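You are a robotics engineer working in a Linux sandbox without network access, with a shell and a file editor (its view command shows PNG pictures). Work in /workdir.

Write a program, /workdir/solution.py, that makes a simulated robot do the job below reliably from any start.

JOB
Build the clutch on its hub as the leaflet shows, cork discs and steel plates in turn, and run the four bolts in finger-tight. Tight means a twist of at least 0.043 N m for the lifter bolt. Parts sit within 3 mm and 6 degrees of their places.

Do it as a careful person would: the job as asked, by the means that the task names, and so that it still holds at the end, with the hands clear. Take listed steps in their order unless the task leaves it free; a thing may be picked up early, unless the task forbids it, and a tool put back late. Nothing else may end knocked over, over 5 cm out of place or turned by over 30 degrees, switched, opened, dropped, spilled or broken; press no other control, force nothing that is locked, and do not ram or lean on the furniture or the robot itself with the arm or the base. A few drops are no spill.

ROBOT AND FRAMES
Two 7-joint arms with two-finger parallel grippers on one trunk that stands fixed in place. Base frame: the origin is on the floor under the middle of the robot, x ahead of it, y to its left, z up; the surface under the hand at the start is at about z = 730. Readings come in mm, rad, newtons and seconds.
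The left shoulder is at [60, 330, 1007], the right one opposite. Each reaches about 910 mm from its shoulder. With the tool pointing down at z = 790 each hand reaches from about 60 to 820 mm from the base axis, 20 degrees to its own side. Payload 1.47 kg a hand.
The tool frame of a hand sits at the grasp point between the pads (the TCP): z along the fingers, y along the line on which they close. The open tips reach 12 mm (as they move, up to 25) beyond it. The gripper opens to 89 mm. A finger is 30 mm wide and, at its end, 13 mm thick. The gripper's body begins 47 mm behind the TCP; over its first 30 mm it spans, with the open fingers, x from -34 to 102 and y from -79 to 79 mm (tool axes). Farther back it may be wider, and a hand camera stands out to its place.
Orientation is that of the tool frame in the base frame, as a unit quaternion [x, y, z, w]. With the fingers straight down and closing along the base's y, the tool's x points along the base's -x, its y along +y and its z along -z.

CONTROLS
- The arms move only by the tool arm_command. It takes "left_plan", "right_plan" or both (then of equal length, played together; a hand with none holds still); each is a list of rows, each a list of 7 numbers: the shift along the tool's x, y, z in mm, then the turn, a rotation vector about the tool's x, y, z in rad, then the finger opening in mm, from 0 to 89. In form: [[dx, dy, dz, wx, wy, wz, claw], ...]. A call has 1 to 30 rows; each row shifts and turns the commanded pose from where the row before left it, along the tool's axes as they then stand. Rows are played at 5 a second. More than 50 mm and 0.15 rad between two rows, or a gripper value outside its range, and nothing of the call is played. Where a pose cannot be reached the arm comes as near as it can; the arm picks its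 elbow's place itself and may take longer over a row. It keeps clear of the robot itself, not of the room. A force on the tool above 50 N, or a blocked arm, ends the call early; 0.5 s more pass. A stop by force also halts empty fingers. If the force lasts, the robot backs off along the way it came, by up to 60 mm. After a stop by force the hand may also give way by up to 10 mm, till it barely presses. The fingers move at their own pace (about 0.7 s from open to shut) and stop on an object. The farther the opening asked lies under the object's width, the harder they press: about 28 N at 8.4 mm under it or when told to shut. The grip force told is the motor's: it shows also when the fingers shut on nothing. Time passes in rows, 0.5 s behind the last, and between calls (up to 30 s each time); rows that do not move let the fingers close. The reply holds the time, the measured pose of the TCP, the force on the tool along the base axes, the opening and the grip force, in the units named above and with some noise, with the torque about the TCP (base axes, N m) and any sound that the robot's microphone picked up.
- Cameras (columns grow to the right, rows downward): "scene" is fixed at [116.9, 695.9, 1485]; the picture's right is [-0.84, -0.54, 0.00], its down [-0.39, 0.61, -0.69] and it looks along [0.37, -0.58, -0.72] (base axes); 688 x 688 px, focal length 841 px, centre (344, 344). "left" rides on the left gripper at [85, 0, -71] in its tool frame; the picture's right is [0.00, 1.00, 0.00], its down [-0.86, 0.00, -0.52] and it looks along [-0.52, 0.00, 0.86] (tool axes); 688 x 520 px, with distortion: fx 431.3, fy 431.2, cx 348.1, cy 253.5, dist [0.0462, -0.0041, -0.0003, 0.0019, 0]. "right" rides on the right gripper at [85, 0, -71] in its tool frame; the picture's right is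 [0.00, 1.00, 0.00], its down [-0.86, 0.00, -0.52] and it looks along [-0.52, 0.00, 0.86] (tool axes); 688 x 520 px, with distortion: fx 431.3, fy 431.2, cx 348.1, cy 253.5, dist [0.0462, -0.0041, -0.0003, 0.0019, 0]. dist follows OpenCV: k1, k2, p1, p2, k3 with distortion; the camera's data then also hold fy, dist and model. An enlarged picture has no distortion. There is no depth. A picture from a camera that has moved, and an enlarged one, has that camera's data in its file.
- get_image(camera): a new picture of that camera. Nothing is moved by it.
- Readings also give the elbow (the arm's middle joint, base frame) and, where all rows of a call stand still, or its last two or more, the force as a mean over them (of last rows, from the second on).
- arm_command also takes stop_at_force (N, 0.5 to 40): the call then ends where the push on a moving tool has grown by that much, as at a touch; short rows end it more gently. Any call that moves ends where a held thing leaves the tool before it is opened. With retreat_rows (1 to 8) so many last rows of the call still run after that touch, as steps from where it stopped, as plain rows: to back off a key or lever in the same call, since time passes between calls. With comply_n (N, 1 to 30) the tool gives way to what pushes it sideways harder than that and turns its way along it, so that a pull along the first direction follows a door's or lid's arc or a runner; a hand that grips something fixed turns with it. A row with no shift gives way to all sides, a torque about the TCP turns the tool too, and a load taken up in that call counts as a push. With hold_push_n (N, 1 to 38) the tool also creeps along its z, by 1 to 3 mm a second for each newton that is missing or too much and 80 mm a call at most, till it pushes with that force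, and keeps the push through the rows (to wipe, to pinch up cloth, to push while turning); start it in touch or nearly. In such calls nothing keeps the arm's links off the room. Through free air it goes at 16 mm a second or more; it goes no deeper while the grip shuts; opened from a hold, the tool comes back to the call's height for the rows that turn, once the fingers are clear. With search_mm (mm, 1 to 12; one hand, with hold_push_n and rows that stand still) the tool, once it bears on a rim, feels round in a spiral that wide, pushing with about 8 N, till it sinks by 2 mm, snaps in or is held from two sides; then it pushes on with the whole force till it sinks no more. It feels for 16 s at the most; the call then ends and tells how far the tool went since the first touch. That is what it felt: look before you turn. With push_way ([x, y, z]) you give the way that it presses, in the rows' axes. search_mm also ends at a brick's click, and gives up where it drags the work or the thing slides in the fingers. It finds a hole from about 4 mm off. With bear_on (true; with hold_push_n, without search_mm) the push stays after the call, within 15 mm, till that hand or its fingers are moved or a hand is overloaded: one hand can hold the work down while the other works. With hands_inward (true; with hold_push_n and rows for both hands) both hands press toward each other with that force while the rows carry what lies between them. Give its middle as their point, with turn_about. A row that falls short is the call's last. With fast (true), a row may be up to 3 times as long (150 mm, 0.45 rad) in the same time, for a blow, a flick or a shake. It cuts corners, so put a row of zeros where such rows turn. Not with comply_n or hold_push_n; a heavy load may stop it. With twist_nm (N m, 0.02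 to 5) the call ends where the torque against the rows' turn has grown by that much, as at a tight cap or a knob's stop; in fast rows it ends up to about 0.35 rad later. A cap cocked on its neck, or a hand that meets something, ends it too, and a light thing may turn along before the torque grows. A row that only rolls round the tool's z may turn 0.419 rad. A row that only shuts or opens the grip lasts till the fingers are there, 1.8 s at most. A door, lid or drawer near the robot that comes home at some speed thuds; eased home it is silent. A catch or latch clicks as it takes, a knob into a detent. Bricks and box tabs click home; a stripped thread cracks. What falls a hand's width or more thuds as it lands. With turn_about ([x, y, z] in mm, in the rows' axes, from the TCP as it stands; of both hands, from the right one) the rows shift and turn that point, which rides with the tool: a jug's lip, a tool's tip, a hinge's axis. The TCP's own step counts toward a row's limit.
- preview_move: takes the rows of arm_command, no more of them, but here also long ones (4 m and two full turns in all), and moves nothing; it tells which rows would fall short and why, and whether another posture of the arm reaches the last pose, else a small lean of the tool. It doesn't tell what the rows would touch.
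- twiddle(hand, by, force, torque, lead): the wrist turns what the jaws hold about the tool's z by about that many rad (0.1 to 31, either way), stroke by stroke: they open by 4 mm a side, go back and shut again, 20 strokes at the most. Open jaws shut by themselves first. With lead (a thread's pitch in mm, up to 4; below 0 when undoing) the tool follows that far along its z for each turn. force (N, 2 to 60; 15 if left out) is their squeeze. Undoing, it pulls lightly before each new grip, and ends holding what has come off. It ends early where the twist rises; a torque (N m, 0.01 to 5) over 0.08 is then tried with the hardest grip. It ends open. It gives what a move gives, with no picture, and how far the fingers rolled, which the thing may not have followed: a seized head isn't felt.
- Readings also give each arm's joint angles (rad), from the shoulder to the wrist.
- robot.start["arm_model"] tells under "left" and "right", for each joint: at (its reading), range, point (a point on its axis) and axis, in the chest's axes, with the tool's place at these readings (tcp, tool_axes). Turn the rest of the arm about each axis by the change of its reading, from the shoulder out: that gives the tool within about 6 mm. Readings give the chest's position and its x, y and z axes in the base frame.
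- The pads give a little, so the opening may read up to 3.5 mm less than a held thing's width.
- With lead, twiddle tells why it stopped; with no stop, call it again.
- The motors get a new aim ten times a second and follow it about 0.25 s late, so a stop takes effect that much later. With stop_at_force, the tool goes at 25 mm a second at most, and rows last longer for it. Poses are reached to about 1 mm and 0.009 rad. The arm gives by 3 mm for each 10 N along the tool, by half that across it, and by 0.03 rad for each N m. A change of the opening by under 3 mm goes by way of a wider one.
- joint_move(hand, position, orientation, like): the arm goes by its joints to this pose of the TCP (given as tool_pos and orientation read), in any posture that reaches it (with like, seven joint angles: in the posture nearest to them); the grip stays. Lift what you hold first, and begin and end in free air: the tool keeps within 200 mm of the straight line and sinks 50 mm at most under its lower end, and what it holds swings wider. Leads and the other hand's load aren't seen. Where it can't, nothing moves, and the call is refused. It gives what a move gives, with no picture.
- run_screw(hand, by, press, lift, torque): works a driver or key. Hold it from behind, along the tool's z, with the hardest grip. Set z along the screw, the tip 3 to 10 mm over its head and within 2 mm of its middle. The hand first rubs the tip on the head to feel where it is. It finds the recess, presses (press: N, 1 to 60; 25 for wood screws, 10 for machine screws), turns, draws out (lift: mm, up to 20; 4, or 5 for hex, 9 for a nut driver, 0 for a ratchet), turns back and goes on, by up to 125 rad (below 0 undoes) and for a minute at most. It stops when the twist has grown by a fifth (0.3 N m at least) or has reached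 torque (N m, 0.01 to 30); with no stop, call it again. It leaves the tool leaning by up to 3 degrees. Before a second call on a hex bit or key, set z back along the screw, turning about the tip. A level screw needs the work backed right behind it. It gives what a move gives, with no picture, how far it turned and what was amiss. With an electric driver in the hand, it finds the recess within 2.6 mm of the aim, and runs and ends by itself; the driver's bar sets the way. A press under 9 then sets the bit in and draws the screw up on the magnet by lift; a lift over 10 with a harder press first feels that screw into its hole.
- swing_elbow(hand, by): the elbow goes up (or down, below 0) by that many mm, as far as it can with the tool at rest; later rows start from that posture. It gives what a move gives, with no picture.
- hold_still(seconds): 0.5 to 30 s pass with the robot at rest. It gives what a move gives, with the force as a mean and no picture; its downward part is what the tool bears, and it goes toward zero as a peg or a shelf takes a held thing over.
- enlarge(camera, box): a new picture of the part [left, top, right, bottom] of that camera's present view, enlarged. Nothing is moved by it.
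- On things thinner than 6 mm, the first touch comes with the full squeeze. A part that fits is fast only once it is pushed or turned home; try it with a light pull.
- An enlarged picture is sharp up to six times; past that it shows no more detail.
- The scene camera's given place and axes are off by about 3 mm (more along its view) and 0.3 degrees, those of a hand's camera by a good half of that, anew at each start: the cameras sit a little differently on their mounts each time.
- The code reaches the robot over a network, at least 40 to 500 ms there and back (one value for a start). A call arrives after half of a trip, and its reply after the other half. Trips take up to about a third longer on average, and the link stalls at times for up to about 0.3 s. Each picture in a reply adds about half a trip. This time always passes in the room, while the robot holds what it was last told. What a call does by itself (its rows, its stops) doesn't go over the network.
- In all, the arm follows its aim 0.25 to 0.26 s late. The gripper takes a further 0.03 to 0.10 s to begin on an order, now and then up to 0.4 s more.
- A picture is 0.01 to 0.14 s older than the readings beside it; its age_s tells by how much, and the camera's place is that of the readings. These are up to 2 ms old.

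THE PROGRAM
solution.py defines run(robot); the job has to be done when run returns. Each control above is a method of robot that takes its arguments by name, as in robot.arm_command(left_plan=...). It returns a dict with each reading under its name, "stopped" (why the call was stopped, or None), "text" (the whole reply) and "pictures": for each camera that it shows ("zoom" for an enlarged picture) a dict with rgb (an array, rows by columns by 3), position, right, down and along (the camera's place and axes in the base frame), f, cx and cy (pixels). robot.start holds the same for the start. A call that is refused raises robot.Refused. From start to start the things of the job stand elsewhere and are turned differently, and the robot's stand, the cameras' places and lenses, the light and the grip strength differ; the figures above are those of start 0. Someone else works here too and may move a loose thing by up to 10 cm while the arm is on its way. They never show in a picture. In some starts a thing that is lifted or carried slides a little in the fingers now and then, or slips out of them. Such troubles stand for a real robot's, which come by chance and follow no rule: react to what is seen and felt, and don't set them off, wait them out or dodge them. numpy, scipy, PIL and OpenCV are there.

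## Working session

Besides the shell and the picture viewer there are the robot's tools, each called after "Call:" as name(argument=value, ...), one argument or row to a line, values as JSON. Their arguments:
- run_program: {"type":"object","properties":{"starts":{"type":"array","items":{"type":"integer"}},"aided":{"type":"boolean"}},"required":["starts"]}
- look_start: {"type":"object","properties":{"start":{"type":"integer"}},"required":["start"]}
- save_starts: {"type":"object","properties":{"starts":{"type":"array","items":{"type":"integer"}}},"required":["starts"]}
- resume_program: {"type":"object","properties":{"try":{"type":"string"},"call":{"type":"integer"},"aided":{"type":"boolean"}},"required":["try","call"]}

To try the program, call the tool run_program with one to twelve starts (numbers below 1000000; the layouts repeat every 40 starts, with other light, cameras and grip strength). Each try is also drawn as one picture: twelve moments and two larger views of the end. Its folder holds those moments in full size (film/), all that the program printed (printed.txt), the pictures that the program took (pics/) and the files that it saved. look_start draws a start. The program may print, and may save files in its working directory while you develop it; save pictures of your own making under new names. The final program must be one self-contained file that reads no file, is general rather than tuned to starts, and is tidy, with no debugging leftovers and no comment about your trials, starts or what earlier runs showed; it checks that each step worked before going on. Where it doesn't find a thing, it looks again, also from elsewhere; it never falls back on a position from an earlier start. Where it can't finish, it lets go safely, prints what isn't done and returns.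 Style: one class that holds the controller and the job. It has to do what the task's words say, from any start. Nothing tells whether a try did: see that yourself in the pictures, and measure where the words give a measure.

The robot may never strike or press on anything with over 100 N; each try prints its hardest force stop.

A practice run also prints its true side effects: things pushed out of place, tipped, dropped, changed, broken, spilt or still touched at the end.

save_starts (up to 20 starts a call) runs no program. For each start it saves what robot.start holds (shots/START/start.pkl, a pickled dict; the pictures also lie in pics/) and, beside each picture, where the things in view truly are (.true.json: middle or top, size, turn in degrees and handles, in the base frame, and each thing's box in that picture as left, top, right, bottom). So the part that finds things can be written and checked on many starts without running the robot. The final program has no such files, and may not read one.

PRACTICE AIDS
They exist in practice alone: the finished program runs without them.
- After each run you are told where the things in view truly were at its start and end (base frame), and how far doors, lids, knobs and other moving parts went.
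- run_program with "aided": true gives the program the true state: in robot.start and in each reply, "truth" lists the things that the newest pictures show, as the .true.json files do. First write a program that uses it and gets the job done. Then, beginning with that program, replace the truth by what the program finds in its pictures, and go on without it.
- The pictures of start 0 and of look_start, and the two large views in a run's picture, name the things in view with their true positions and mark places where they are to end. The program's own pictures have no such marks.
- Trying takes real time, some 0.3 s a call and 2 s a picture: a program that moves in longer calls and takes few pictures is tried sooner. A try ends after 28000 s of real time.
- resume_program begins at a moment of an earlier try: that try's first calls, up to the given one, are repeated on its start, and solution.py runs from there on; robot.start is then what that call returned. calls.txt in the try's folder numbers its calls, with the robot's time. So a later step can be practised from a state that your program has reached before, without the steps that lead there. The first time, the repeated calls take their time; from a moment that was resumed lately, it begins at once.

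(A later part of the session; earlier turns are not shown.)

```bash
cd /workdir; cat src/m_core.py src/n_travel.py
```

```text
# ------------------------------------------------------------------ the job

class Clutch:
    """Drives the robot and builds the clutch."""

    def __init__(self, robot):
        self.robot = robot
        self.state = dict(robot.start)
        self.arms = {hand: self.read_arm(hand) for hand in HANDS}
        self.aim = {hand: self.measured(hand) for hand in HANDS}
        self.claw = {hand: self.opening(hand) for hand in HANDS}
        self.mount = {hand: MOUNT for hand in HANDS}
        self.bench_edge = -487.0
        self.leaflet = np.zeros((0, 4))
        self.bench = np.zeros(GRID.shape[:2], np.uint8)
        self.area = self.bench > 0
        self.ground = np.full(GRID.shape[:2], TABLE)
        self.tried, self.setbacks = [], []
        self.hub, self.sightings = None, []
        self.loose, self.built = [], []
        self.load = dict.fromkeys(HANDS)

    # -------------------------------------------------------------- readings

    def read_arm(self, hand):
        model = self.state["arm_model"][hand]
        chest, points = np.array(self.state["chest position"], float), np.array(model["point"], float)
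        return Record(chest=chest, points=points, axes=unit(model["axis"]), at=np.array(model["at"]),
                      limits=np.array(model["range"]), shoulder=chest + points[0],
                      tool=(np.array(model["tcp"]), np.array(model["tool_axes"]).T),
                      side=1 if hand == "right" else -1)

    def call(self, control, **arguments):
        reply = getattr(self.robot, control)(**arguments)
        self.state.update(reply)
        return reply

    def measured(self, hand):
        return (np.array(self.state[hand + "_tool_pos"], float),
                Rotation.from_quat(self.state[hand + "_orientation"]).as_matrix())

    def opening(self, hand):
        return float(np.clip(self.state[hand + "_opening"], 0, WIDE_OPEN))

    def tool(self, hand):
        """Best guess of the tool's pose: the reading and the aim each err by about as much."""
        change = change_between(self.aim[hand], self.measured(hand))
        return moved(self.aim[hand], change * (0.55 if norm(change[:3]) < 3 else 1))

    # ---------------------------------------------------------------- motion

    def play(self, hand, rows, **options):
        """Plays rows; tells whether they ran to their end."""
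        rows = [[float(value) for value in row] for row in rows]
        reply = self.call("arm_command", **{hand + "_plan": rows}, **options)
        for row in rows:
            self.aim[hand] = compose(self.aim[hand], (row[:3], turn(row[3:6])))
        gave_way = "hold_push_n" in options or "comply_n" in options
        if reply["stopped"] or gave_way or norm(self.aim[hand][0] - self.measured(hand)[0]) > 8:
            self.aim[hand] = self.measured(hand)
        return not reply["stopped"]

    def follow(self, hand, poses, **options):
        """Moves the tool through poses, a row for each."""
        steps = [compose(inverse(a), b) for a, b in zip([self.aim[hand], *poses], poses)]
        rows = [[*shift, *turn_of(axes), self.claw[hand]] for shift, axes in steps]
        return all(self.play(hand, rows[k:k + 30], **options) for k in range(0, len(rows), 30))

    def slide(self, hand, pose, step=20.0, **options):
        """Moves the tool along a straight line, so many mm a row."""
        return self.follow(hand, poses_between(self.aim[hand], pose, step)[1:], **options)

    def shift(self, hand, offset, step=20.0, **options):
        return self.slide(hand, (self.aim[hand][0] + offset, self.aim[hand][1]), step, **options)

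    def set_claw(self, hand, opening, rows=1):
        self.claw[hand] = float(np.clip(opening, 0, WIDE_OPEN))
        self.play(hand, [[0, 0, 0, 0, 0, 0, self.claw[hand]]] * rows)

    def press(self, hand, force, way=-UP, rows=5, **options):
        """Creeps on along a way until the tool pushes with a force."""
        self.play(hand, [[0, 0, 0, 0, 0, 0, self.claw[hand]]] * rows, hold_push_n=force,
                  push_way=(way @ self.aim[hand][1]).tolist(), **options)

    def posture(self, hand, pose):
        """Joint angles that reach a pose and keep the arm off the wall, or None."""
        for lean in (0, 25, 50, 80):
            angles = arm_angles(self.arms[hand], pose, lean)
            if angles is None or hand == "left":
                return angles
            if forearm_edge(*arm_chain(self.arms[hand], angles)[:2]) > self.bench_edge:
                return angles
        return None

    def swing_to(self, hand, pose, angles, splits=3):
        """A move by the joints, split up if it is refused; tells whether it got there."""
        try:
            reply = self.call("joint_move", hand=hand, position=pose[0].tolist(), like=angles.tolist(),
                              orientation=Rotation.from_matrix(pose[1]).as_quat().tolist())
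        except self.robot.Refused as refusal:
            log('REFUSED', refusal)  #D
            between = 0.6 * self.joints(hand) + 0.4 * angles
            return (splits > 0 and self.swing_to(hand, arm_chain(self.arms[hand], between)[2], between, splits - 1)
                    and self.swing_to(hand, pose, angles, splits - 1))
        arrived = not reply["stopped"] and norm(self.measured(hand)[0] - pose[0]) < 6
        self.aim[hand] = pose if arrived else self.measured(hand)
        return arrived

    # -------------------------------------------------------------- pictures

    def picture(self, hand, box=(0, 0, *FRAME)):
        reply = self.call("enlarge", camera=hand, box=[int(side) for side in box])
        view = make_view(reply["pictures"]["zoom"])
        view.hand, view.tool = hand, self.tool(hand)
        view.pose = compose(view.tool, self.mount[hand])
        return view

    def look(self, hand, points=None, margin=8.0):
        """A picture, enlarged to these points and a margin in mm, with the fingers masked out."""
        box = (0, 0, *FRAME)
        if points is not None:
            local = to_local(compose(self.tool(hand), self.mount[hand]), np.atleast_2d(points))
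            depth = np.maximum(local[:, 2:], 30)
            pixels, pad = LENS_CENTRE + LENS_FOCAL * local[:, :2] / depth, LENS_FOCAL * margin / depth
            low, high = (np.clip(corner, 0, FRAME) for corner in ((pixels - pad).min(0), (pixels + pad).max(0)))
            size = FRAME * min(1, max(*((high - low) / FRAME), 0.17))
            corner = np.clip((low + high - size) / 2, 0, FRAME - size)
            box = (*corner, *(corner + size))
        view = self.picture(hand, box)
        for block in hand_boxes(self.opening(hand))[:6]:
            corners = project(view, to_world(view.tool, box_corners(block + [[-0.5], [0.5]])))
            cv2.fillConvexPoly(view.free, cv2.convexHull(np.rint(corners).astype(np.int32)), 0)
        return view

    def calibrate(self, hand):
        """Finds where the camera really sits on its hand, from the open fingers in its picture."""
        views = [self.picture(hand, (left, 248, left + 360, 520)) for left in (0, 328)]
        self.mount[hand] = mount_from_fingers(views, WIDE_OPEN - 0.1)

    # ---------------------------------------------------------------- travel

    def joints(self, hand):
        return np.array(self.state[hand + "_joint angles"], float)

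    def surroundings(self, *left_out):
        """All that stands on the bench."""
        things = without([self.hub, *self.built, *self.loose], *left_out) if self.hub else []
        base = [balls(to_world(self.hub.pose, BASE_PLATE), 3)] if self.hub else []
        return np.vstack([self.leaflet, *base] + [balls(skin(thing), 0) for thing in things])

    def obstacles(self, hand):
        """All that a hand must keep clear of, the other arm included."""
        other = other_than(hand)
        points, _, tool = arm_chain(self.arms[other], self.joints(other))
        others_hand = to_world(tool, [(0, 0, -20), (0, -35, -70), (0, 35, -70), (55, 0, -80), (0, 0, -140)])
        return np.vstack([self.surroundings(), arm_balls(points) + [0, 0, 0, 20], balls(others_hand, 70)])

    def room(self, pose, obstacles, opening, shut=None, floor=RIB_TOP + 4):
        """The least clearance of a hand at this pose; its body needs more than its fingers."""
        boxes = hand_boxes(opening, shut)
        local = to_local(pose, obstacles[:, :3])
        near = norm(local - [20, 0, -120]) < 200 + obstacles[:, 3]
        corners = to_world(pose, box_corners(boxes))
        gaps = np.minimum(box_gaps(boxes, local[near], obstacles[near, 3]),
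                          corners[..., 1].min(1) - self.bench_edge + 14)
        return min(gaps[:4].min(), gaps[4:6].min() - 2, gaps[6:].min() - 5, corners[4:, :, 2].min() - floor)

    def arm_room(self, hand, angles, obstacles):
        points, ways, _ = arm_chain(self.arms[hand], angles)
        links = arm_balls(points)
        other_shoulder = self.arms[other_than(hand)].shoulder[:2] * [1, 0.8]
        gap = min(ball_gap(links, obstacles[obstacles[:, 2] > TABLE + 45]), links[:, 2].min() - TABLE - 85,
                  norm(links[-3:, :2] - other_shoulder).min() - 135)
        if hand == "right":
            gap = min(gap, forearm_edge(points, ways) - self.bench_edge + 5, links[:, 1].min() - 50 - self.bench_edge)
        return gap

    def strain(self, hand, pose, obstacles, per_radian=0.0):
        """How awkward a pose is for an arm, with a cost for the way there; None where the arm cannot take it."""
        angles = self.posture(hand, pose)
        if angles is None or abs(angles[5]) < 0.2 or abs(angles[6]) > 2.6 or self.arm_room(hand, angles, obstacles) < 0:
            return None
        return (max(0, abs(angles[6]) - 1.6) + max(0, abs(angles[4]) - 1.0) + 8 * max(0, 0.4 - abs(angles[5]))
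                + 4 * max(0, 1.0 - angles[3]) + 3 * max(0, angles[3] - 2.7) + 2 * abs(angles[2])
                + per_radian * abs(angles - self.joints(hand)).max())

    def load_points(self, hand, pose):
        load = self.load[hand]
        return to_world(compose(pose, load.held), SURFACES[load.kind][::5]) if load else np.zeros((0, 3))

    def lowest(self, hand, pose):
        corners = to_world(pose, box_corners(hand_boxes(self.opening(hand)))).reshape(-1, 3)
        return np.vstack([corners, self.load_points(hand, pose)])[:, 2].min()

    def lifted(self, hand, pose):
        return pose[0] + UP * max(0, CRUISE - self.lowest(hand, pose)), pose[1]

    def way_is_clear(self, hand, postures, obstacles):
        """Whether an arm that goes through these postures draws away from all that is near and meets nothing."""
        poses = [arm_chain(self.arms[hand], angles)[2] for angles in postures]
        changes = np.array([change_between(poses[0], pose) for pose in poses])
        steps = np.diff(changes, axis=0, prepend=0)
        gone = np.cumsum(norm(steps[:, :3]) + 100 * norm(steps[:, 3:]))
        rooms = []
        for angles, pose in zip(postures, poses):
            carried = self.load_points(hand, pose)
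            gaps = [self.room(pose, obstacles, self.opening(hand)), self.arm_room(hand, angles, obstacles) + 12]
            if len(carried):
                near = obstacles[norm(obstacles[:, :3] - carried.mean(0)) < 80 + obstacles[:, 3]]
                gaps += [ball_gap(balls(carried, 0), near), carried[:, 1].min() - self.bench_edge + 14]
            rooms.append(min(gaps))

        def keeps(values, enough, slope):
            ramps = np.minimum(values[0] + slope * gone, values[-1] + slope * (gone[-1] - gone))
            return (values >= np.minimum(enough, ramps - 2)).all()

        if norm(changes[:, :2]).max() < 8 and norm(changes[:, 3:]).max() < 0.1:
            return keeps(rooms, 2, 0)
        return keeps(rooms, 10, 0.1) and keeps([self.lowest(hand, pose) for pose in poses], TABLE + 50, 0.6)

    def swing_is_clear(self, hand, start, end, obstacles):
        count = int(max(norm(change_between(*(arm_chain(self.arms[hand], angles)[2] for angles in (start, end)))[:3]),
                        250 * abs(end - start).max()) / 22)
        return self.way_is_clear(hand, np.linspace(start, end, count + 3), obstacles)

    def line_is_clear(self, hand, start, end, obstacles):
        postures = [arm_angles(self.arms[hand], pose) for pose in poses_between(start, end, 25)]
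        return (all(angles is not None and abs(angles[6]) < 2.7 for angles in postures)
                and abs(np.diff(postures, axis=0)).max() < 0.7 and self.arm_room(hand, postures[-1], obstacles) > 0
                and self.way_is_clear(hand, postures, obstacles))

    def ready_pose(self, hand):
        return np.array([430, 470 if hand == "left" else self.bench_edge + 170, 1000.0]), hand_axes(180, 0)

    def rest_pose(self, hand):
        """A pose so high that the other arm can work under it."""
        return self.ready_pose(hand)[0] + [120, 0, 250], hand_axes(180, 45)

    def rise(self, hand):
        """Lifts the tool straight up, and the elbow too if the arm has let it sink."""
        self.slide(hand, self.lifted(hand, self.aim[hand]))
        if abs(self.joints(hand)[2]) > 0.6:
            self.call("swing_elbow", hand=hand, by=300)
            log('ELBOW', np.degrees(self.joints(hand)).round())  #D

    def carry(self, hand, pose):
        """Takes the load to a pose along straight lines, without swinging it; tells whether it got there."""
        stops = [self.aim[hand], self.lifted(hand, self.aim[hand]), self.lifted(hand, pose), pose]
        legs, obstacles = list(zip(stops, stops[1:])), self.obstacles(hand)
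        return (all(self.line_is_clear(hand, *leg, obstacles) for leg in legs)
                and not log('carry', hand, pose[0])  #D
                and self.follow(hand, [step for leg in legs for step in poses_between(*leg, 25)[1:]])
                and norm(self.measured(hand)[0] - pose[0]) < 6)

    def swing_by_route(self, hand, pose):
        obstacles, over, ready = self.obstacles(hand), self.lifted(hand, pose), self.ready_pose(hand)
        high = self.lifted(hand, self.aim[hand])
        halfway, above = ((high[0] + over[0]) / 2 + [-40, 0, 80], ready[1]), (high[0] + 100 * UP, high[1])
        for route in ([], [over], [high], [high, over], [high, halfway, over], [above, over], [high, ready, over],
                      [above, ready, over]):
            route = [stop for stop in route if min(norm(change_between(stop, end)) for end in (self.aim[hand], pose)) > 1e-3]
            postures = [self.joints(hand)] + [self.posture(hand, stop) for stop in (*route, pose)]
            if all(angles is not None for angles in postures) and all(
                    self.swing_is_clear(hand, a, b, obstacles) for a, b in zip(postures, postures[1:])):
                log('travel', hand, len(route), pose[0], np.degrees(postures[-1]).round())  #D
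                return all(self.swing_to(hand, stop, angles) for stop, angles in zip((*route, pose), postures[1:]))
        return False

    def travel(self, hand, pose):
        """Takes the tool, with its load if it has one, to a pose by a clear route; tells whether it got there."""
        if self.load[hand] and self.carry(hand, pose):
            return True
        if not self.has_lost(hand) and self.swing_by_route(hand, pose):
            return True
        if self.has_lost(hand):
            return False
        log('RISE', hand, np.degrees(self.joints(hand)).round())  #D
        self.rise(hand)
        arrived = self.swing_by_route(hand, pose)
        if not arrived: log('NO TRAVEL', hand, pose[0], pose[1][:, 2], pose[1][:, 0])  #D
        return arrived

    def rest(self, hand):
        if norm(self.aim[hand][0] - self.rest_pose(hand)[0]) > 10:
            self.travel(hand, self.rest_pose(hand))

    def make_way_for(self, hand):
        self.rest(other_than(hand))

    def hands_for(self, point):
        return HANDS if point[1] > 0 else HANDS[::-1]

    def viewpoints(self, hand, point, distance, slope, bearings, obstacles):
        """Poses from which a camera sees a point at one elevation, each with its cost."""
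        for bearing, roll in product(bearings[:1] if slope == 90 else bearings, range(0, 360, 30)):
            eye = point + distance * (about_z(bearing) @ about_y(-slope))[:, 0]
            camera = swing(-UP, point - eye) @ about_z(roll) @ about_x(180 - 9)
            pose = compose((eye, camera), inverse(self.mount[hand]))
            if degrees_between(pose[1][:, 2], -UP) < 78 and self.lowest(hand, pose) > TABLE + 45:
                strain = self.strain(hand, pose, obstacles, 0.5)
                if strain is not None and self.room(pose, obstacles, WIDE_OPEN, self.opening(hand)) > 12:
                    yield strain, pose

    def view_from(self, hand, point, distance, slopes=(90, 75, 62), bearings=range(0, 360, 45)):
        """Takes a camera to where it sees a point from one of these elevations and bearings."""
        self.make_way_for(hand)
        obstacles, choices, tries = self.obstacles(hand), [], 4
        for slope in slopes:
            choices = [(cost - 2.5, pose) for cost, pose in choices]
            choices += self.viewpoints(hand, point, distance, slope, bearings, obstacles)
            choices.sort(key=itemgetter(0))
            while tries and choices and (choices[0][0] < 3 or slope == slopes[-1]):
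                if self.travel(hand, choices.pop(0)[1]):
                    if self.opening(hand) < WIDE_OPEN - 2:
                        self.set_claw(hand, WIDE_OPEN)
                    return True
                tries -= 1
        return False
```

```bash
cd /workdir; cat src/o_find.py src/p_handle.py
```

```text
    # --------------------------------------------------------------- looking

    def covers_of(self, thing):
        return without([self.hub, *self.built, *self.loose], thing)

    def is_hidden(self, hand, tool, thing):
        """Whether the hub hides most of a thing from the camera of a hand at this pose."""
        camera = Record(pose=compose(tool, self.mount[hand]))
        return behind_things(skin(thing), camera, [self.hub, *self.built]).mean() > 0.6 and not self.is_on_hub(thing)

    def see_again(self, hand, thing, doubt):
        """Fits a thing anew where it is thought to be; tells whether it is there, as far as can be seen."""
        if self.is_hidden(hand, self.tool(hand), thing):
            log('  blind')  #D
            return True
        view = self.look(hand, skin(thing), 5 + 2 * np.sqrt(doubt[0, 0]))
        found = fit(view, thing.kind, thing.pose, doubt, self.covers_of(thing))
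        log('  again', desc(found), 'moved', change_between(thing.pose, found.pose)[:3])  #D
        if convincing(found):
            thing.pose, thing.doubt = found.pose, found.doubt + camera_doubt(view, found)
        return convincing(found)

    def find_hub(self):
        """Looks over the bench for the hub; tells whether it is found."""
        for x, y in ((470, -110), (470, 130), (470, -290), (640, -110), (640, 130), (340, 0)):
            hand = self.hands_for((x, y))[0]
            if self.view_from(hand, np.array([x, y, TABLE]), OVERVIEW):
                for point in hub_hints(plan_of(self.look(hand), BASE_TOP + 15))[:3]:
                    view = self.look(hand, point, 95)
                    foot = on_level(view, project(view, point), BASE_TOP + FLANGE_TOP) - FLANGE_TOP * UP
                    hub = max((fit(view, "hub", (foot, about_z(yaw)), spread(5, 1, 0.3, 5)) for yaw in (0, -15, 15)),
                              key=attrgetter("score"))
                    log('hub', desc(hub))  #D
                    if hub.score > LIKELY:
                        self.hub = hub
                        return True
        return False

    def see_hub(self, hand, view):
        """The hub and what is on it as this camera places them; while it is bare, the sighting is kept."""
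        hub = self.hub
        if in_sight(view, skin(hub)).mean() > 0.6:
            found = fit(self.look(hand, skin(hub)), "hub", hub.pose, spread(2.5, 2, 0.3, 0.6), self.built)
            log('  hub', desc(found))  #D
            hub = found if found.score > LIKELY else hub
        if hub is not self.hub and not self.built:
            self.sightings.append((*hub.pose[0][:2], heading(hub.pose[1][:, 0]), pixels_per_mm(view, hub.pose[0]) ** 2))
            x, y, yaw = np.average(np.array(self.sightings)[:, :3], 0, [row[3] for row in self.sightings])
            self.hub.pose = (np.array([x, y, BASE_TOP]), about_z(yaw))
        shift = compose(hub.pose, inverse(self.hub.pose))
        return [hub] + [Record(kind=part.kind, pose=compose(shift, part.pose)) for part in self.built]

    def map_bench(self, plan):
        """Adds to the map of the bench, and from it finds the edge by the wall and the foot of the leaflet."""
        ground = opened(plan.wood | plan.yellow | plan.green | plan.blue, 4).astype(np.uint8)
        outlines = cv2.findContours(ground, cv2.RETR_EXTERNAL, cv2.CHAIN_APPROX_SIMPLE)[0]
        cv2.drawContours(self.bench, [line for line in outlines if cv2.contourArea(line) > 2000], -1, 1, cv2.FILLED)
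        offset = GRID - self.hub.pose[0][:2]
        inside = ((offset > WORK_AREA[0]) & (offset < WORK_AREA[1])).all(-1)
        rows, columns = ((self.bench * inside).sum(axis) > 40 for axis in (1, 0))
        self.bench_edge = min([self.bench_edge, *GRID[0, columns, 1]])
        beyond = np.cumsum(opened(self.bench == 0, 16) & (offset[..., 0] > 265), 0) > 0
        self.area = cv2.erode(np.uint8(np.outer(rows, columns) & ~beyond), disc(8)) > 0
        feet = GRID[beyond.argmax(0), np.arange(GRID.shape[1])][beyond.any(0) & inside.any(0)][::7]
        self.leaflet = np.array([(x + 8 + 0.4 * z, y, TABLE + z, 12) for x, y in feet for z in range(0, 300, 15)
                                 if x < self.hub.pose[0][0] + WORK_AREA[1][0] - 40]).reshape(-1, 4)

    def note(self, hand, point, kinds, fixed):
        """Looks closely at a hint, and lists the part that is there if it is a new one."""
        view = self.look(hand, point, SHAPES[kinds[0]].radius + 18)
        floor = BASE_TOP if over_base(self.hub, point) or kinds[0] not in SLIM else TABLE + 3
        found = recognise(view, point, kinds, floor, fixed + (self.loose if kinds == ROUND else []))
        log('  hint', kinds[0], point[:2], 'proof %.2f' % found.proof, desc(found))  #D
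        if not convincing(found, 0.17 if found.kind == "star" else 0.06):
            return
        wide = found.kind in ROUND
        taken = [middle(other) for other in self.loose + fixed[1:] if (other.kind in ROUND) == wide]
        taken += [] if wide else [to_world(fixed[0].pose, (*screw, 3)) for screw in SCREWS]
        apart = norm(project(view, np.reshape(taken, (-1, 3))) - project(view, middle(found)))
        if (apart > (3 if wide else 8) * pixels_per_mm(view, point)).all():
            found.doubt, found.failures = found.doubt + camera_doubt(view, found), 0
            self.loose.append(found)
            log('NEW', desc(found))  #D

    def take_stock(self, hand, centre, reach):
        """Brings the list of loose parts up to date, as far as the camera sees them round a point."""
        view = self.look(hand)
        fixed = self.see_hub(hand, view) if norm((self.hub.pose[0] - centre)[:2]) < reach + 70 else [self.hub, *self.built]
        from_above = view.pose[1][2, 2] < -0.75
        if from_above:
            self.map_bench(plan_of(view, TABLE))
        for thing in list(self.loose):
            points = skin(thing)
            shown = (in_sight(view, points) & ~behind_things(points, view, fixed)).mean()
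            if shown > 0.6 and norm((middle(thing) - centre)[:2]) < reach:
                if not self.see_again(hand, thing, thing.doubt + camera_doubt(view, thing)) and shown > 0.8:
                    self.loose = without(self.loose, thing)
                    log('GONE', desc(thing))  #D
        plan = plan_of(view, PART_LEVEL)
        if from_above:
            self.ground = np.where(plan.shown, ground_in(plan, fixed + self.loose), self.ground)
        allowed = self.area & (norm(GRID - centre[:2]) < reach) & (cv2.erode(np.uint8(plan.shown), disc(6)) > 0)
        unseen = allowed & (cv2.erode(np.uint8(plan.shown), disc(20)) > 0) & from_above
        for _ in range(12):
            hints = round_hints(plan, fixed + self.loose, unseen)
            if not hints:
                break
            unseen &= ~footprint(hints[0], 8)
            self.note(hand, hints[0], ROUND, fixed)
        if self.lacks("star"):
            for point in star_hints(plan, allowed & ~explained_by(plan, fixed + self.of_kind("gold"), 6))[:2]:
                self.note(hand, point, ("star",), fixed)
        for kind in filter(self.lacks, SLIM):
            for point in patch_hints(plan, fixed + self.loose, allowed, kind)[:8]:
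                self.note(hand, point, (kind,), fixed)

    def inspect(self, point, distance, slopes=(90, 75, 62), bearings=range(0, 360, 45)):
        """Takes stock round a point with whichever camera can get there."""
        for hand in self.hands_for(point):
            if self.view_from(hand, point, distance, slopes, bearings):
                log('inspect', hand, point, distance, slopes)  #D
                self.take_stock(hand, point, 0.6 * distance)
                return

    def stations(self):
        """Points that cover the work area, those on the right of the hub first."""
        offsets = [(-20, -110), (205, -110), (205, -345), (-20, -345), (-20, 125), (205, 125), (205, 360), (-20, 360)]
        return [np.r_[self.hub.pose[0][:2] + offset, TABLE] for offset in offsets]

    def peek_under(self, bearing):
        """Takes stock of what lies under the hub's flange on one side."""
        point = self.hub.pose[0] + 25 * spoke(float(bearing)) + 8 * UP
        self.inspect(point, 210, (33, 40), (bearing, bearing - 20, bearing + 20))

    def survey(self):
        for point in self.stations():
            self.inspect(point, OVERVIEW)
        for bearing in (135, 225, 315, 45):
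            self.peek_under(bearing)

    def of_kind(self, kind):
        return [thing for thing in self.loose if thing.kind == kind]

    def lacks(self, kind):
        """Whether fewer parts of a kind are known than are still to be fitted."""
        return len(self.of_kind(kind)) < sum(name == kind for name, _ in STEPS[len(self.built):])

    def search(self, kind, count):
        """Looks round, and again from elsewhere, till so many parts of a kind are known; tells whether they are."""
        looks = [partial(self.inspect, self.hub.pose[0], 300)]
        looks += [partial(self.peek_under, bearing) for bearing in range(0, 360, 60) if kind in SLIM]
        looks += [partial(self.inspect, point, distance, slopes)
                  for distance, slopes in ((OVERVIEW, (90, 75)), (320, (58, 70))) for point in self.stations()]
        while looks and len(self.of_kind(kind)) < count:
            looks.pop(0)()
        return len(self.of_kind(kind)) >= count

    # ------------------------------------------------------------ picking up

    def tries_at(self, pose):
        """How often the fingers have been set to work at about this pose."""
        return sum(norm(pose[0] - position) < 15 and abs(np.diag(axes.T @ pose[1])).min() > 0.88 for position, axes in self.tried)

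    def clash(self, pose, opening):
        """How far the finger tips at this pose would be in a rib, a board or the bench."""
        x, y = np.mgrid[-15:16:2, -9:10:2].reshape(2, -1)
        tips = to_world(pose, np.c_[x, y + np.sign(y) * opening / 2, np.full(len(x), tip_reach(opening))])
        return (self.ground[cells_of(tips)] - tips[:, 2]).max()

    def can_fit(self, hand, thing, grip, obstacles):
        """Whether a grip lets a hand put a thing on the hub without taking hold of it anew."""
        if thing.kind not in SLIM:
            return True
        load = as_load(thing, compose(thing.pose, grip.local), grip.width)
        if load.held[1][2, 2] > -0.62 or stands(thing, 10):
            return load.held[1][2, 2] <= -0.62
        position = next(position for kind, position in STEPS[len(self.built):] if kind == thing.kind)
        return any(depth < POST_TOP - 2 for _, depth in self.turns_for(hand, load, position, obstacles))

    def best_grip(self, thing):
        """The grip that suits a thing best, with its hand, or None."""
        obstacles, over_hub = self.surroundings(thing), (self.hub.pose[0] + 100 * UP, hand_axes(180, 0))
        handicaps = {hand: 2 * rank + 2 * (self.posture(hand, over_hub) is None) + 3 * self.setbacks.count((hand, thing.kind))
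                     for rank, hand in enumerate(self.hands_for(middle(thing)))}
        grips = [(grip, compose(thing.pose, grip.local)) for grip in grips_on(thing)]
        grips = [(grip.cost + 4 * self.tries_at(pose) + 3 * np.clip(self.clash(pose, grip.opening) + 0.3, 0, 3), grip, pose)
                 for grip, pose in grips]
        least, best = np.inf, None
        for cost, grip, pose in sorted(grips, key=itemgetter(0)):
            if cost + min(handicaps.values()) >= least:
                break
            room = self.room(pose, obstacles, grip.opening, grip.width)
            cost += 1.2 * max(0, 4 - room) * (not grip.floored) + 6 * self.is_hidden(HANDS[0], pose, thing)
            stops = [(pose[0] + HOVER * grip.way + z * UP, pose[1]) for z in (0, 25, 60, 100)]
            for hand, handicap in handicaps.items():
                strain = self.strain(hand, pose, obstacles) if room > -0.3 and cost + handicap < least else None
                if strain is None or cost + handicap + strain >= least or not all(
                        self.room(stop, obstacles, grip.opening) > min(room, 2) - 0.5
                        and self.strain(hand, stop, obstacles) is not None for stop in stops):
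                    continue
                final = self.can_fit(hand, thing, grip, obstacles)
                total = cost + handicap + strain + 8 * (not final)
                if total < least:
                    least, best = total, Record(**vars(grip), hand=hand, final=final, total=total)
                    best.note = ('grip', hand, thing.kind, 'cost %.1f room %.1f' % (least, room), 'final' if final else 'TRANSFER', 'at', to_world(thing.pose, grip.point), 'tilt %.0f below %.1f width %.1f clash %.1f' % (degrees_between(thing.pose[1][:, 2], UP), grip.below, grip.width, self.clash(pose, grip.opening)), 'z', pose[1][:, 2])  #D
        return best

    def close_in(self, hand, thing, grip):
        """Brings the open fingers round a thing; tells whether they are where they should be."""
        for _ in range(3):
            before, goal = self.push(hand), compose(thing.pose, grip.local)
            free = self.slide(hand, (goal[0] + grip.floored * UP, goal[1]), 3, stop_at_force=8)
            if grip.floored or not free:
                self.press(hand, 3, -grip.way)
            bears = self.push(hand) - before > 1.7
            if not self.see_again(hand, thing, spread(1, 1, 1, 1)):
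                return False
            miss = to_world(self.tool(hand), to_local(grip.local, grip.point)) - to_world(thing.pose, grip.point)
            depth, aside = grip.below - miss @ grip.way, abs(miss @ goal[1][:, 1])
            log('  close in', miss, 'depth %.1f of %.1f aside %.1f' % (depth, grip.below, aside), 'push %.1f' % (self.push(hand) - before))  #D
            if aside < 2.5 and depth > grip.least and (bears or grip.floored or depth < grip.below + 1.4):
                return True
            if bears and aside < 2.5:
                return False
            self.shift(hand, 4 * grip.way)
        return False

    def push(self, hand):
        return self.state[hand + "_force"][2]

    def holds(self, hand):
        load = self.load[hand]
        return load is not None and self.opening(hand) > load.width - 2.2

    def has_lost(self, hand):
        return self.load[hand] is not None and not self.holds(hand)

    def see_load(self, hand, doubt, also=()):
        """Measures where the held thing sits in the hand; gives the picture, or None if it is not seen."""
        load = self.load[hand]
        guess = Record(kind=load.kind, pose=compose(self.tool(hand), load.held))
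        view = self.look(hand, np.vstack([skin(guess), *also]), 3)
        found = fit(view, load.kind, guess.pose, doubt)
        log('  load sc %.2f' % found.score, 'slid', change_between(load.held, compose(inverse(view.tool), found.pose)) * [1, 1, 1, 57, 57, 57], 'opening', self.opening(hand), self.state[hand + '_finger_force'])  #D
        if found.score < 0.4:
            return None
        load.held = compose(inverse(view.tool), found.pose)
        return view

    def lift_off(self, hand):
        """Raises the held thing, first drawing it out from under the hub's flange and the discs on it."""
        points = to_local(self.hub.pose, self.load_points(hand, self.aim[hand]))
        overhang = CORK_TEETH if self.built else FLANGE
        under = (norm(points[:, :2]) < overhang + 2) & (points[:, 2] < FLANGE_TOP)
        if under.any():
            self.shift(hand, UP * np.clip(FLANGE_TOP - 7 - points[under, 2].max(), 0.5, 12), 3)
            way = unit(points.mean(0) * [1, 1, 0]) @ self.hub.pose[1].T
            self.shift(hand, way * (overhang + 3.5 - norm(points[:, :2]).min()), 4, stop_at_force=10)
        self.shift(hand, 26 * UP, 5)

    def drag(self, hand, thing, grip):
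        """Slides a disc or plate off what it lies on, with the shut fingers on its rim."""
        centre, length = middle(thing), 32
        others = np.vstack([skin(other) for other in [self.hub, *self.loose] if norm(middle(other) - centre) > 40])
        outward = unit(to_world(thing.pose, grip.point) - centre)
        way = max((outward, -outward), key=lambda way: min(60, norm((others - centre - length * way)[:, :2]).min())
                  * self.area[cells_of(centre + 60 * way)][0])
        self.set_claw(hand, 2)
        self.shift(hand, -20 * grip.way, 2, stop_at_force=3)
        self.shift(hand, length * way, 4, hold_push_n=4, push_way=(-grip.way @ self.aim[hand][1]).tolist())
        self.shift(hand, 20 * grip.way)
        thing.pose = (thing.pose[0] + length * way, thing.pose[1])
        log('DRAGGED', desc(thing), way)  #D

    def pick_up(self, thing, grip):
        """One go at picking a thing up; tells whether it is in the hand."""
        log(*grip.note)  #D
        hand, pose, thick = grip.hand, compose(thing.pose, grip.local), False
        self.make_way_for(hand)
        self.set_claw(hand, grip.opening)
        self.tried.append(pose)
        if not self.travel(hand, (pose[0] + HOVER * grip.way, pose[1])):
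            return False
        if self.see_again(hand, thing, thing.doubt + spread(1, 1, 1, 1)) and self.close_in(hand, thing, grip):
            self.load[hand] = as_load(thing, self.tool(hand), grip.width)
            self.set_claw(hand, grip.claw, 2)
            log('  shut', self.opening(hand), self.state[hand + '_finger_force'], self.state[hand + '_force'])  #D
            thick = self.opening(hand) > grip.width + 1.3
            if self.holds(hand) and not thick:
                self.lift_off(hand)
                if self.holds(hand) and self.see_load(hand, spread(1.5, 1.5, 3, 3)):
                    self.load[hand].width = self.opening(hand)
                    self.loose = without(self.loose, thing)
                    return True
            self.let_go(hand, grip.opening)
        self.shift(hand, HOVER * grip.way)
        if thing.kind in RINGS and not self.is_on_hub(thing) and (thick or thing.failures % 4 == 0):
            self.drag(hand, thing, grip)
        return False

    def let_go(self, hand, opening):
        self.load[hand] = None
        self.set_claw(hand, opening, 2)

    # ---------------------------------------------------------------- fitting

    def tool_for(self, load, place, height):
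        """The tool's pose that holds a load over its place on the hub, at a height."""
        goal = compose(self.hub.pose, (np.r_[place[0][:2], height], place[1]))
        return compose(goal, inverse(load.held))

    def turns_for(self, hand, load, position, obstacles):
        """The ways to turn a load over its position, best first: each a place and the height it can go down to."""
        mouth, choices = DRUM_TOP if load.kind in RINGS else POST_TOP, []
        heights = np.arange(mouth + 6, max(position[2], mouth - 12), -0.5)
        for angle in range(0, 360, SHAPES[load.kind].period if load.kind not in SLIM else 15):
            place = (np.array(position, float), about_z(angle))
            strains = [self.strain(hand, self.tool_for(load, place, mouth + rise), obstacles, 0.4) for rise in (0, 50)]
            if None in strains:
                continue
            clear = bisect(heights, False, key=lambda z: self.room(self.tool_for(load, place, z), obstacles,
                                                                   load.width + RELEASE, load.width) < 0.8)
            if clear:
                depth = heights[clear - 1]
                choices.append((max(strains) + 0.25 * depth + max(0, depth - mouth + 6), place, depth))
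        if load is self.load[hand]: log('turns', [(round(float(c[0]), 1), round(float(c[2]), 1)) for c in sorted(choices, key=itemgetter(0))[:4]])  #D
        return [choice[1:] for choice in sorted(choices, key=itemgetter(0))]

    def hub_in(self, view, part):
        """The hub's pose as this view shows it, from whatever lies nearest to the part's place."""
        if part.kind in RINGS:
            return fit(view, "hub", self.hub.pose, spread(1.2, 0.8, 0.3, 0.3), [part, *self.built])
        if part.kind in ("gold", "spring"):
            return fit(view, "posts", self.hub.pose, spread(1.2, 0.5, 0.05, 0.3))
        mark = next(thing for thing in self.built if thing.kind == ("gold" if part.kind == "star" else "star"))
        covers = [thing for thing in (part, *self.built) if thing.kind == part.kind]
        found = fit(view, mark.kind, mark.pose, spread(1.2, 0.5, 0.5, 0.5), covers)
        return Record(pose=(self.hub.pose[0] + found.pose[0] - mark.pose[0], self.hub.pose[1]), score=found.score)

    def line_up(self, hand, place, height, tolerance, tries=6):
        """Brings the load over its place until the picture shows it within the tolerance."""
        load, goal = self.load[hand], (np.r_[place[0][:2], height], place[1])
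        posts = to_world(self.hub.pose, [(*post, POST_TOP) for post in POSTS])
        offsets = [np.zeros(3)]
        for attempt in range(tries):
            pose = self.tool_for(load, place, height)
            self.slide(hand, (pose[0] + np.mean(offsets[-3:], 0), pose[1]), 3, stop_at_force=6)
            view = self.holds(hand) and self.see_load(hand, spread(0.7, 0.7, 1.5, 1.5), [posts - 7, posts + 7])
            if not view:
                return False
            part = Record(kind=load.kind, pose=compose(view.tool, load.held))
            hub = self.hub_in(view, part)
            miss = change_between(compose(hub.pose, goal), part.pose)
            log('  miss', miss * [1, 1, 1, 57, 57, 57], 'hub', to_world(hub.pose, goal[0]) - to_world(self.hub.pose, goal[0]), 'sc %.2f' % hub.score, 'F', self.state[hand + '_force'])  #D
            if norm(miss[:2]) < tolerance * (1 + 0.15 * attempt) and norm(miss[3:]) < 0.04:
                return True
            asked = to_world(self.aim[hand], load.held[0]) - to_world(self.hub.pose, goal[0])
            offsets.append((asked - miss[:3]) * [1, 1, 0])
        return norm(miss[:2]) < 2.5 * tolerance

    def sink(self, hand, way_down, enough):
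        """Lowers the load onto the posts; tells whether it went down far enough."""
        start = self.tool(hand)[0][2]
        if not self.shift(hand, -way_down * UP, 1.2, stop_at_force=3.5) and start - self.tool(hand)[0][2] < enough:
            self.press(hand, 5, rows=2, search_mm=2.5)
        log('  sank %.1f of %.1f' % (start - self.tool(hand)[0][2], way_down), self.state[hand + '_force'])  #D
        return start - self.tool(hand)[0][2] >= enough

    def put_on(self, hand, position):
        """Takes the load to where it can be let go, unless it slips out; gives its place as it is turned, or None."""
        load = self.load[hand]
        kind, mouth = load.kind, DRUM_TOP if load.kind in RINGS else POST_TOP
        over = {"cork": 0.7, "steel": 0.7, "bolt": 5}.get(kind, 2)
        for turned, depth in self.turns_for(hand, load, position, self.obstacles(hand))[:4]:
            height = max(depth, mouth + over)
            if self.travel(hand, self.tool_for(load, turned, height + 14)) or self.has_lost(hand):
                break
        else:
            return None
        for _ in range(3):
            lined_up = self.holds(hand) and self.line_up(hand, turned, height, 0.9 if kind in RINGS else 0.7)
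            if lined_up and (kind in RINGS or self.sink(hand, height - depth, height - max(depth + 1, mouth - 2.5))):
                return turned
            if self.has_lost(hand):
                return turned
            self.shift(hand, 6 * UP, 3)
        return None

    # ------------------------------------------------------------------ bolts

    def height_of(self, thing):
        return to_local(self.hub.pose, thing.pose[0])[2]

    def see_bolt(self, hand, bolt):
        """Measures a bolt in its post; gives the way from the finger tips to their place on its head, or None."""
        view = self.look(hand, to_world(self.hub.pose, [(*post, POST_TOP + 6) for post in POSTS]), 12)
        hub = self.hub_in(view, bolt)
        seat = to_local(self.hub.pose, bolt.pose[0])
        found = fit(view, "bolt", (to_world(hub.pose, seat), bolt.pose[1]), spread(0.5, 2, 3, 3), any_twist=True)
        seat[2] = to_local(hub.pose, found.pose[0])[2]
        log('  bolt', desc(found), to_local(hub.pose, found.pose[0]), 'hub sc %.2f' % hub.score)  #D
        if min(found.score, hub.score) < 0.4:
            return None
        bolt.pose, bolt.seen = (to_world(self.hub.pose, seat), found.pose[1]), True
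        return to_world(hub.pose, seat + 16.3 * UP) - to_world(view.tool, tip_reach(10) * UP)

    def strokes(self, hand, offset, rolls):
        """Moves by an offset and turns a bolt by strokes of so many rows; tells whether they met a twist."""
        start = (self.aim[hand][0] + offset, self.aim[hand][1])
        rows = [(0, 4), *[(ROLL, 4)] * rolls, (0, 4), (0, 15), *[(-ROLL, 15)] * rolls, (0, 15)]
        rows = [[0, 0, 0, 0, 0, np.radians(roll), claw] for roll, claw in rows] * (29 // len(rows))
        if self.play(hand, [[*offset @ start[1], 0, 0, 0, 15]] + rows, twist_nm=FINGER_TIGHT):
            return False
        met = "torque" in self.state["stopped"]
        self.set_claw(hand, 15)
        self.slide(hand, start)
        return met

    def run_in(self, hand, bolt):
        """Turns a bolt with the fingers until it is down on its post and tight; tells whether it is.

        Beside other bolts the fingers only have room while they close along a side of the square of posts.
        """
        crowded = any(other.kind == "bolt" and 10 < norm(other.pose[0] - bolt.pose[0]) < 36 for other in self.built)
        self.set_claw(hand, 15)
        obstacles, over, choices = self.obstacles(hand), bolt.pose[0] + (tip_reach(10) + 26) * UP, []
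        for rolls, side in product((2,) if crowded else (5, 2), range(0, 360, 90)):
            sweep = [(over, self.hub.pose[1] @ hand_axes(side + ROLL * (1 - k), 0)) for k in range(rolls + 1)]
            strains = [self.strain(hand, pose, obstacles) for pose in sweep]
            if (self.hub.pose[0] - over) @ sweep[0][1][:, 0] > 0 and None not in strains:
                choices.append((max(strains) - rolls, rolls, sweep[0]))
        rolls = next((rolls for _, rolls, pose in sorted(choices, key=itemgetter(0)) if self.travel(hand, pose)), 0)
        if not rolls:
            return False
        met = tight = False
        for _ in range(36):
            before = heading(bolt.pose[1][:, 0])
            miss = self.see_bolt(hand, bolt)
            if miss is None:
                break
            log('HEIGHT %.1f' % self.height_of(bolt), 'hex %.1f' % wrap(heading(bolt.pose[1][:, 0]), 60), miss, self.state['t'])  #D
            tight = (met and abs(wrap(heading(bolt.pose[1][:, 0]) - before, 60)) < 4
                     and self.height_of(bolt) < BOLT_SEAT + 1.8)
            if tight:
                break
            if norm(miss) > 2.6:
                self.shift(hand, miss * 0.85, 2, stop_at_force=6)
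            met = norm(miss) <= 2.6 and self.strokes(hand, 0.4 * miss - rolls * 0.12 * UP, rolls)
        self.shift(hand, 25 * UP)
        return tight
```

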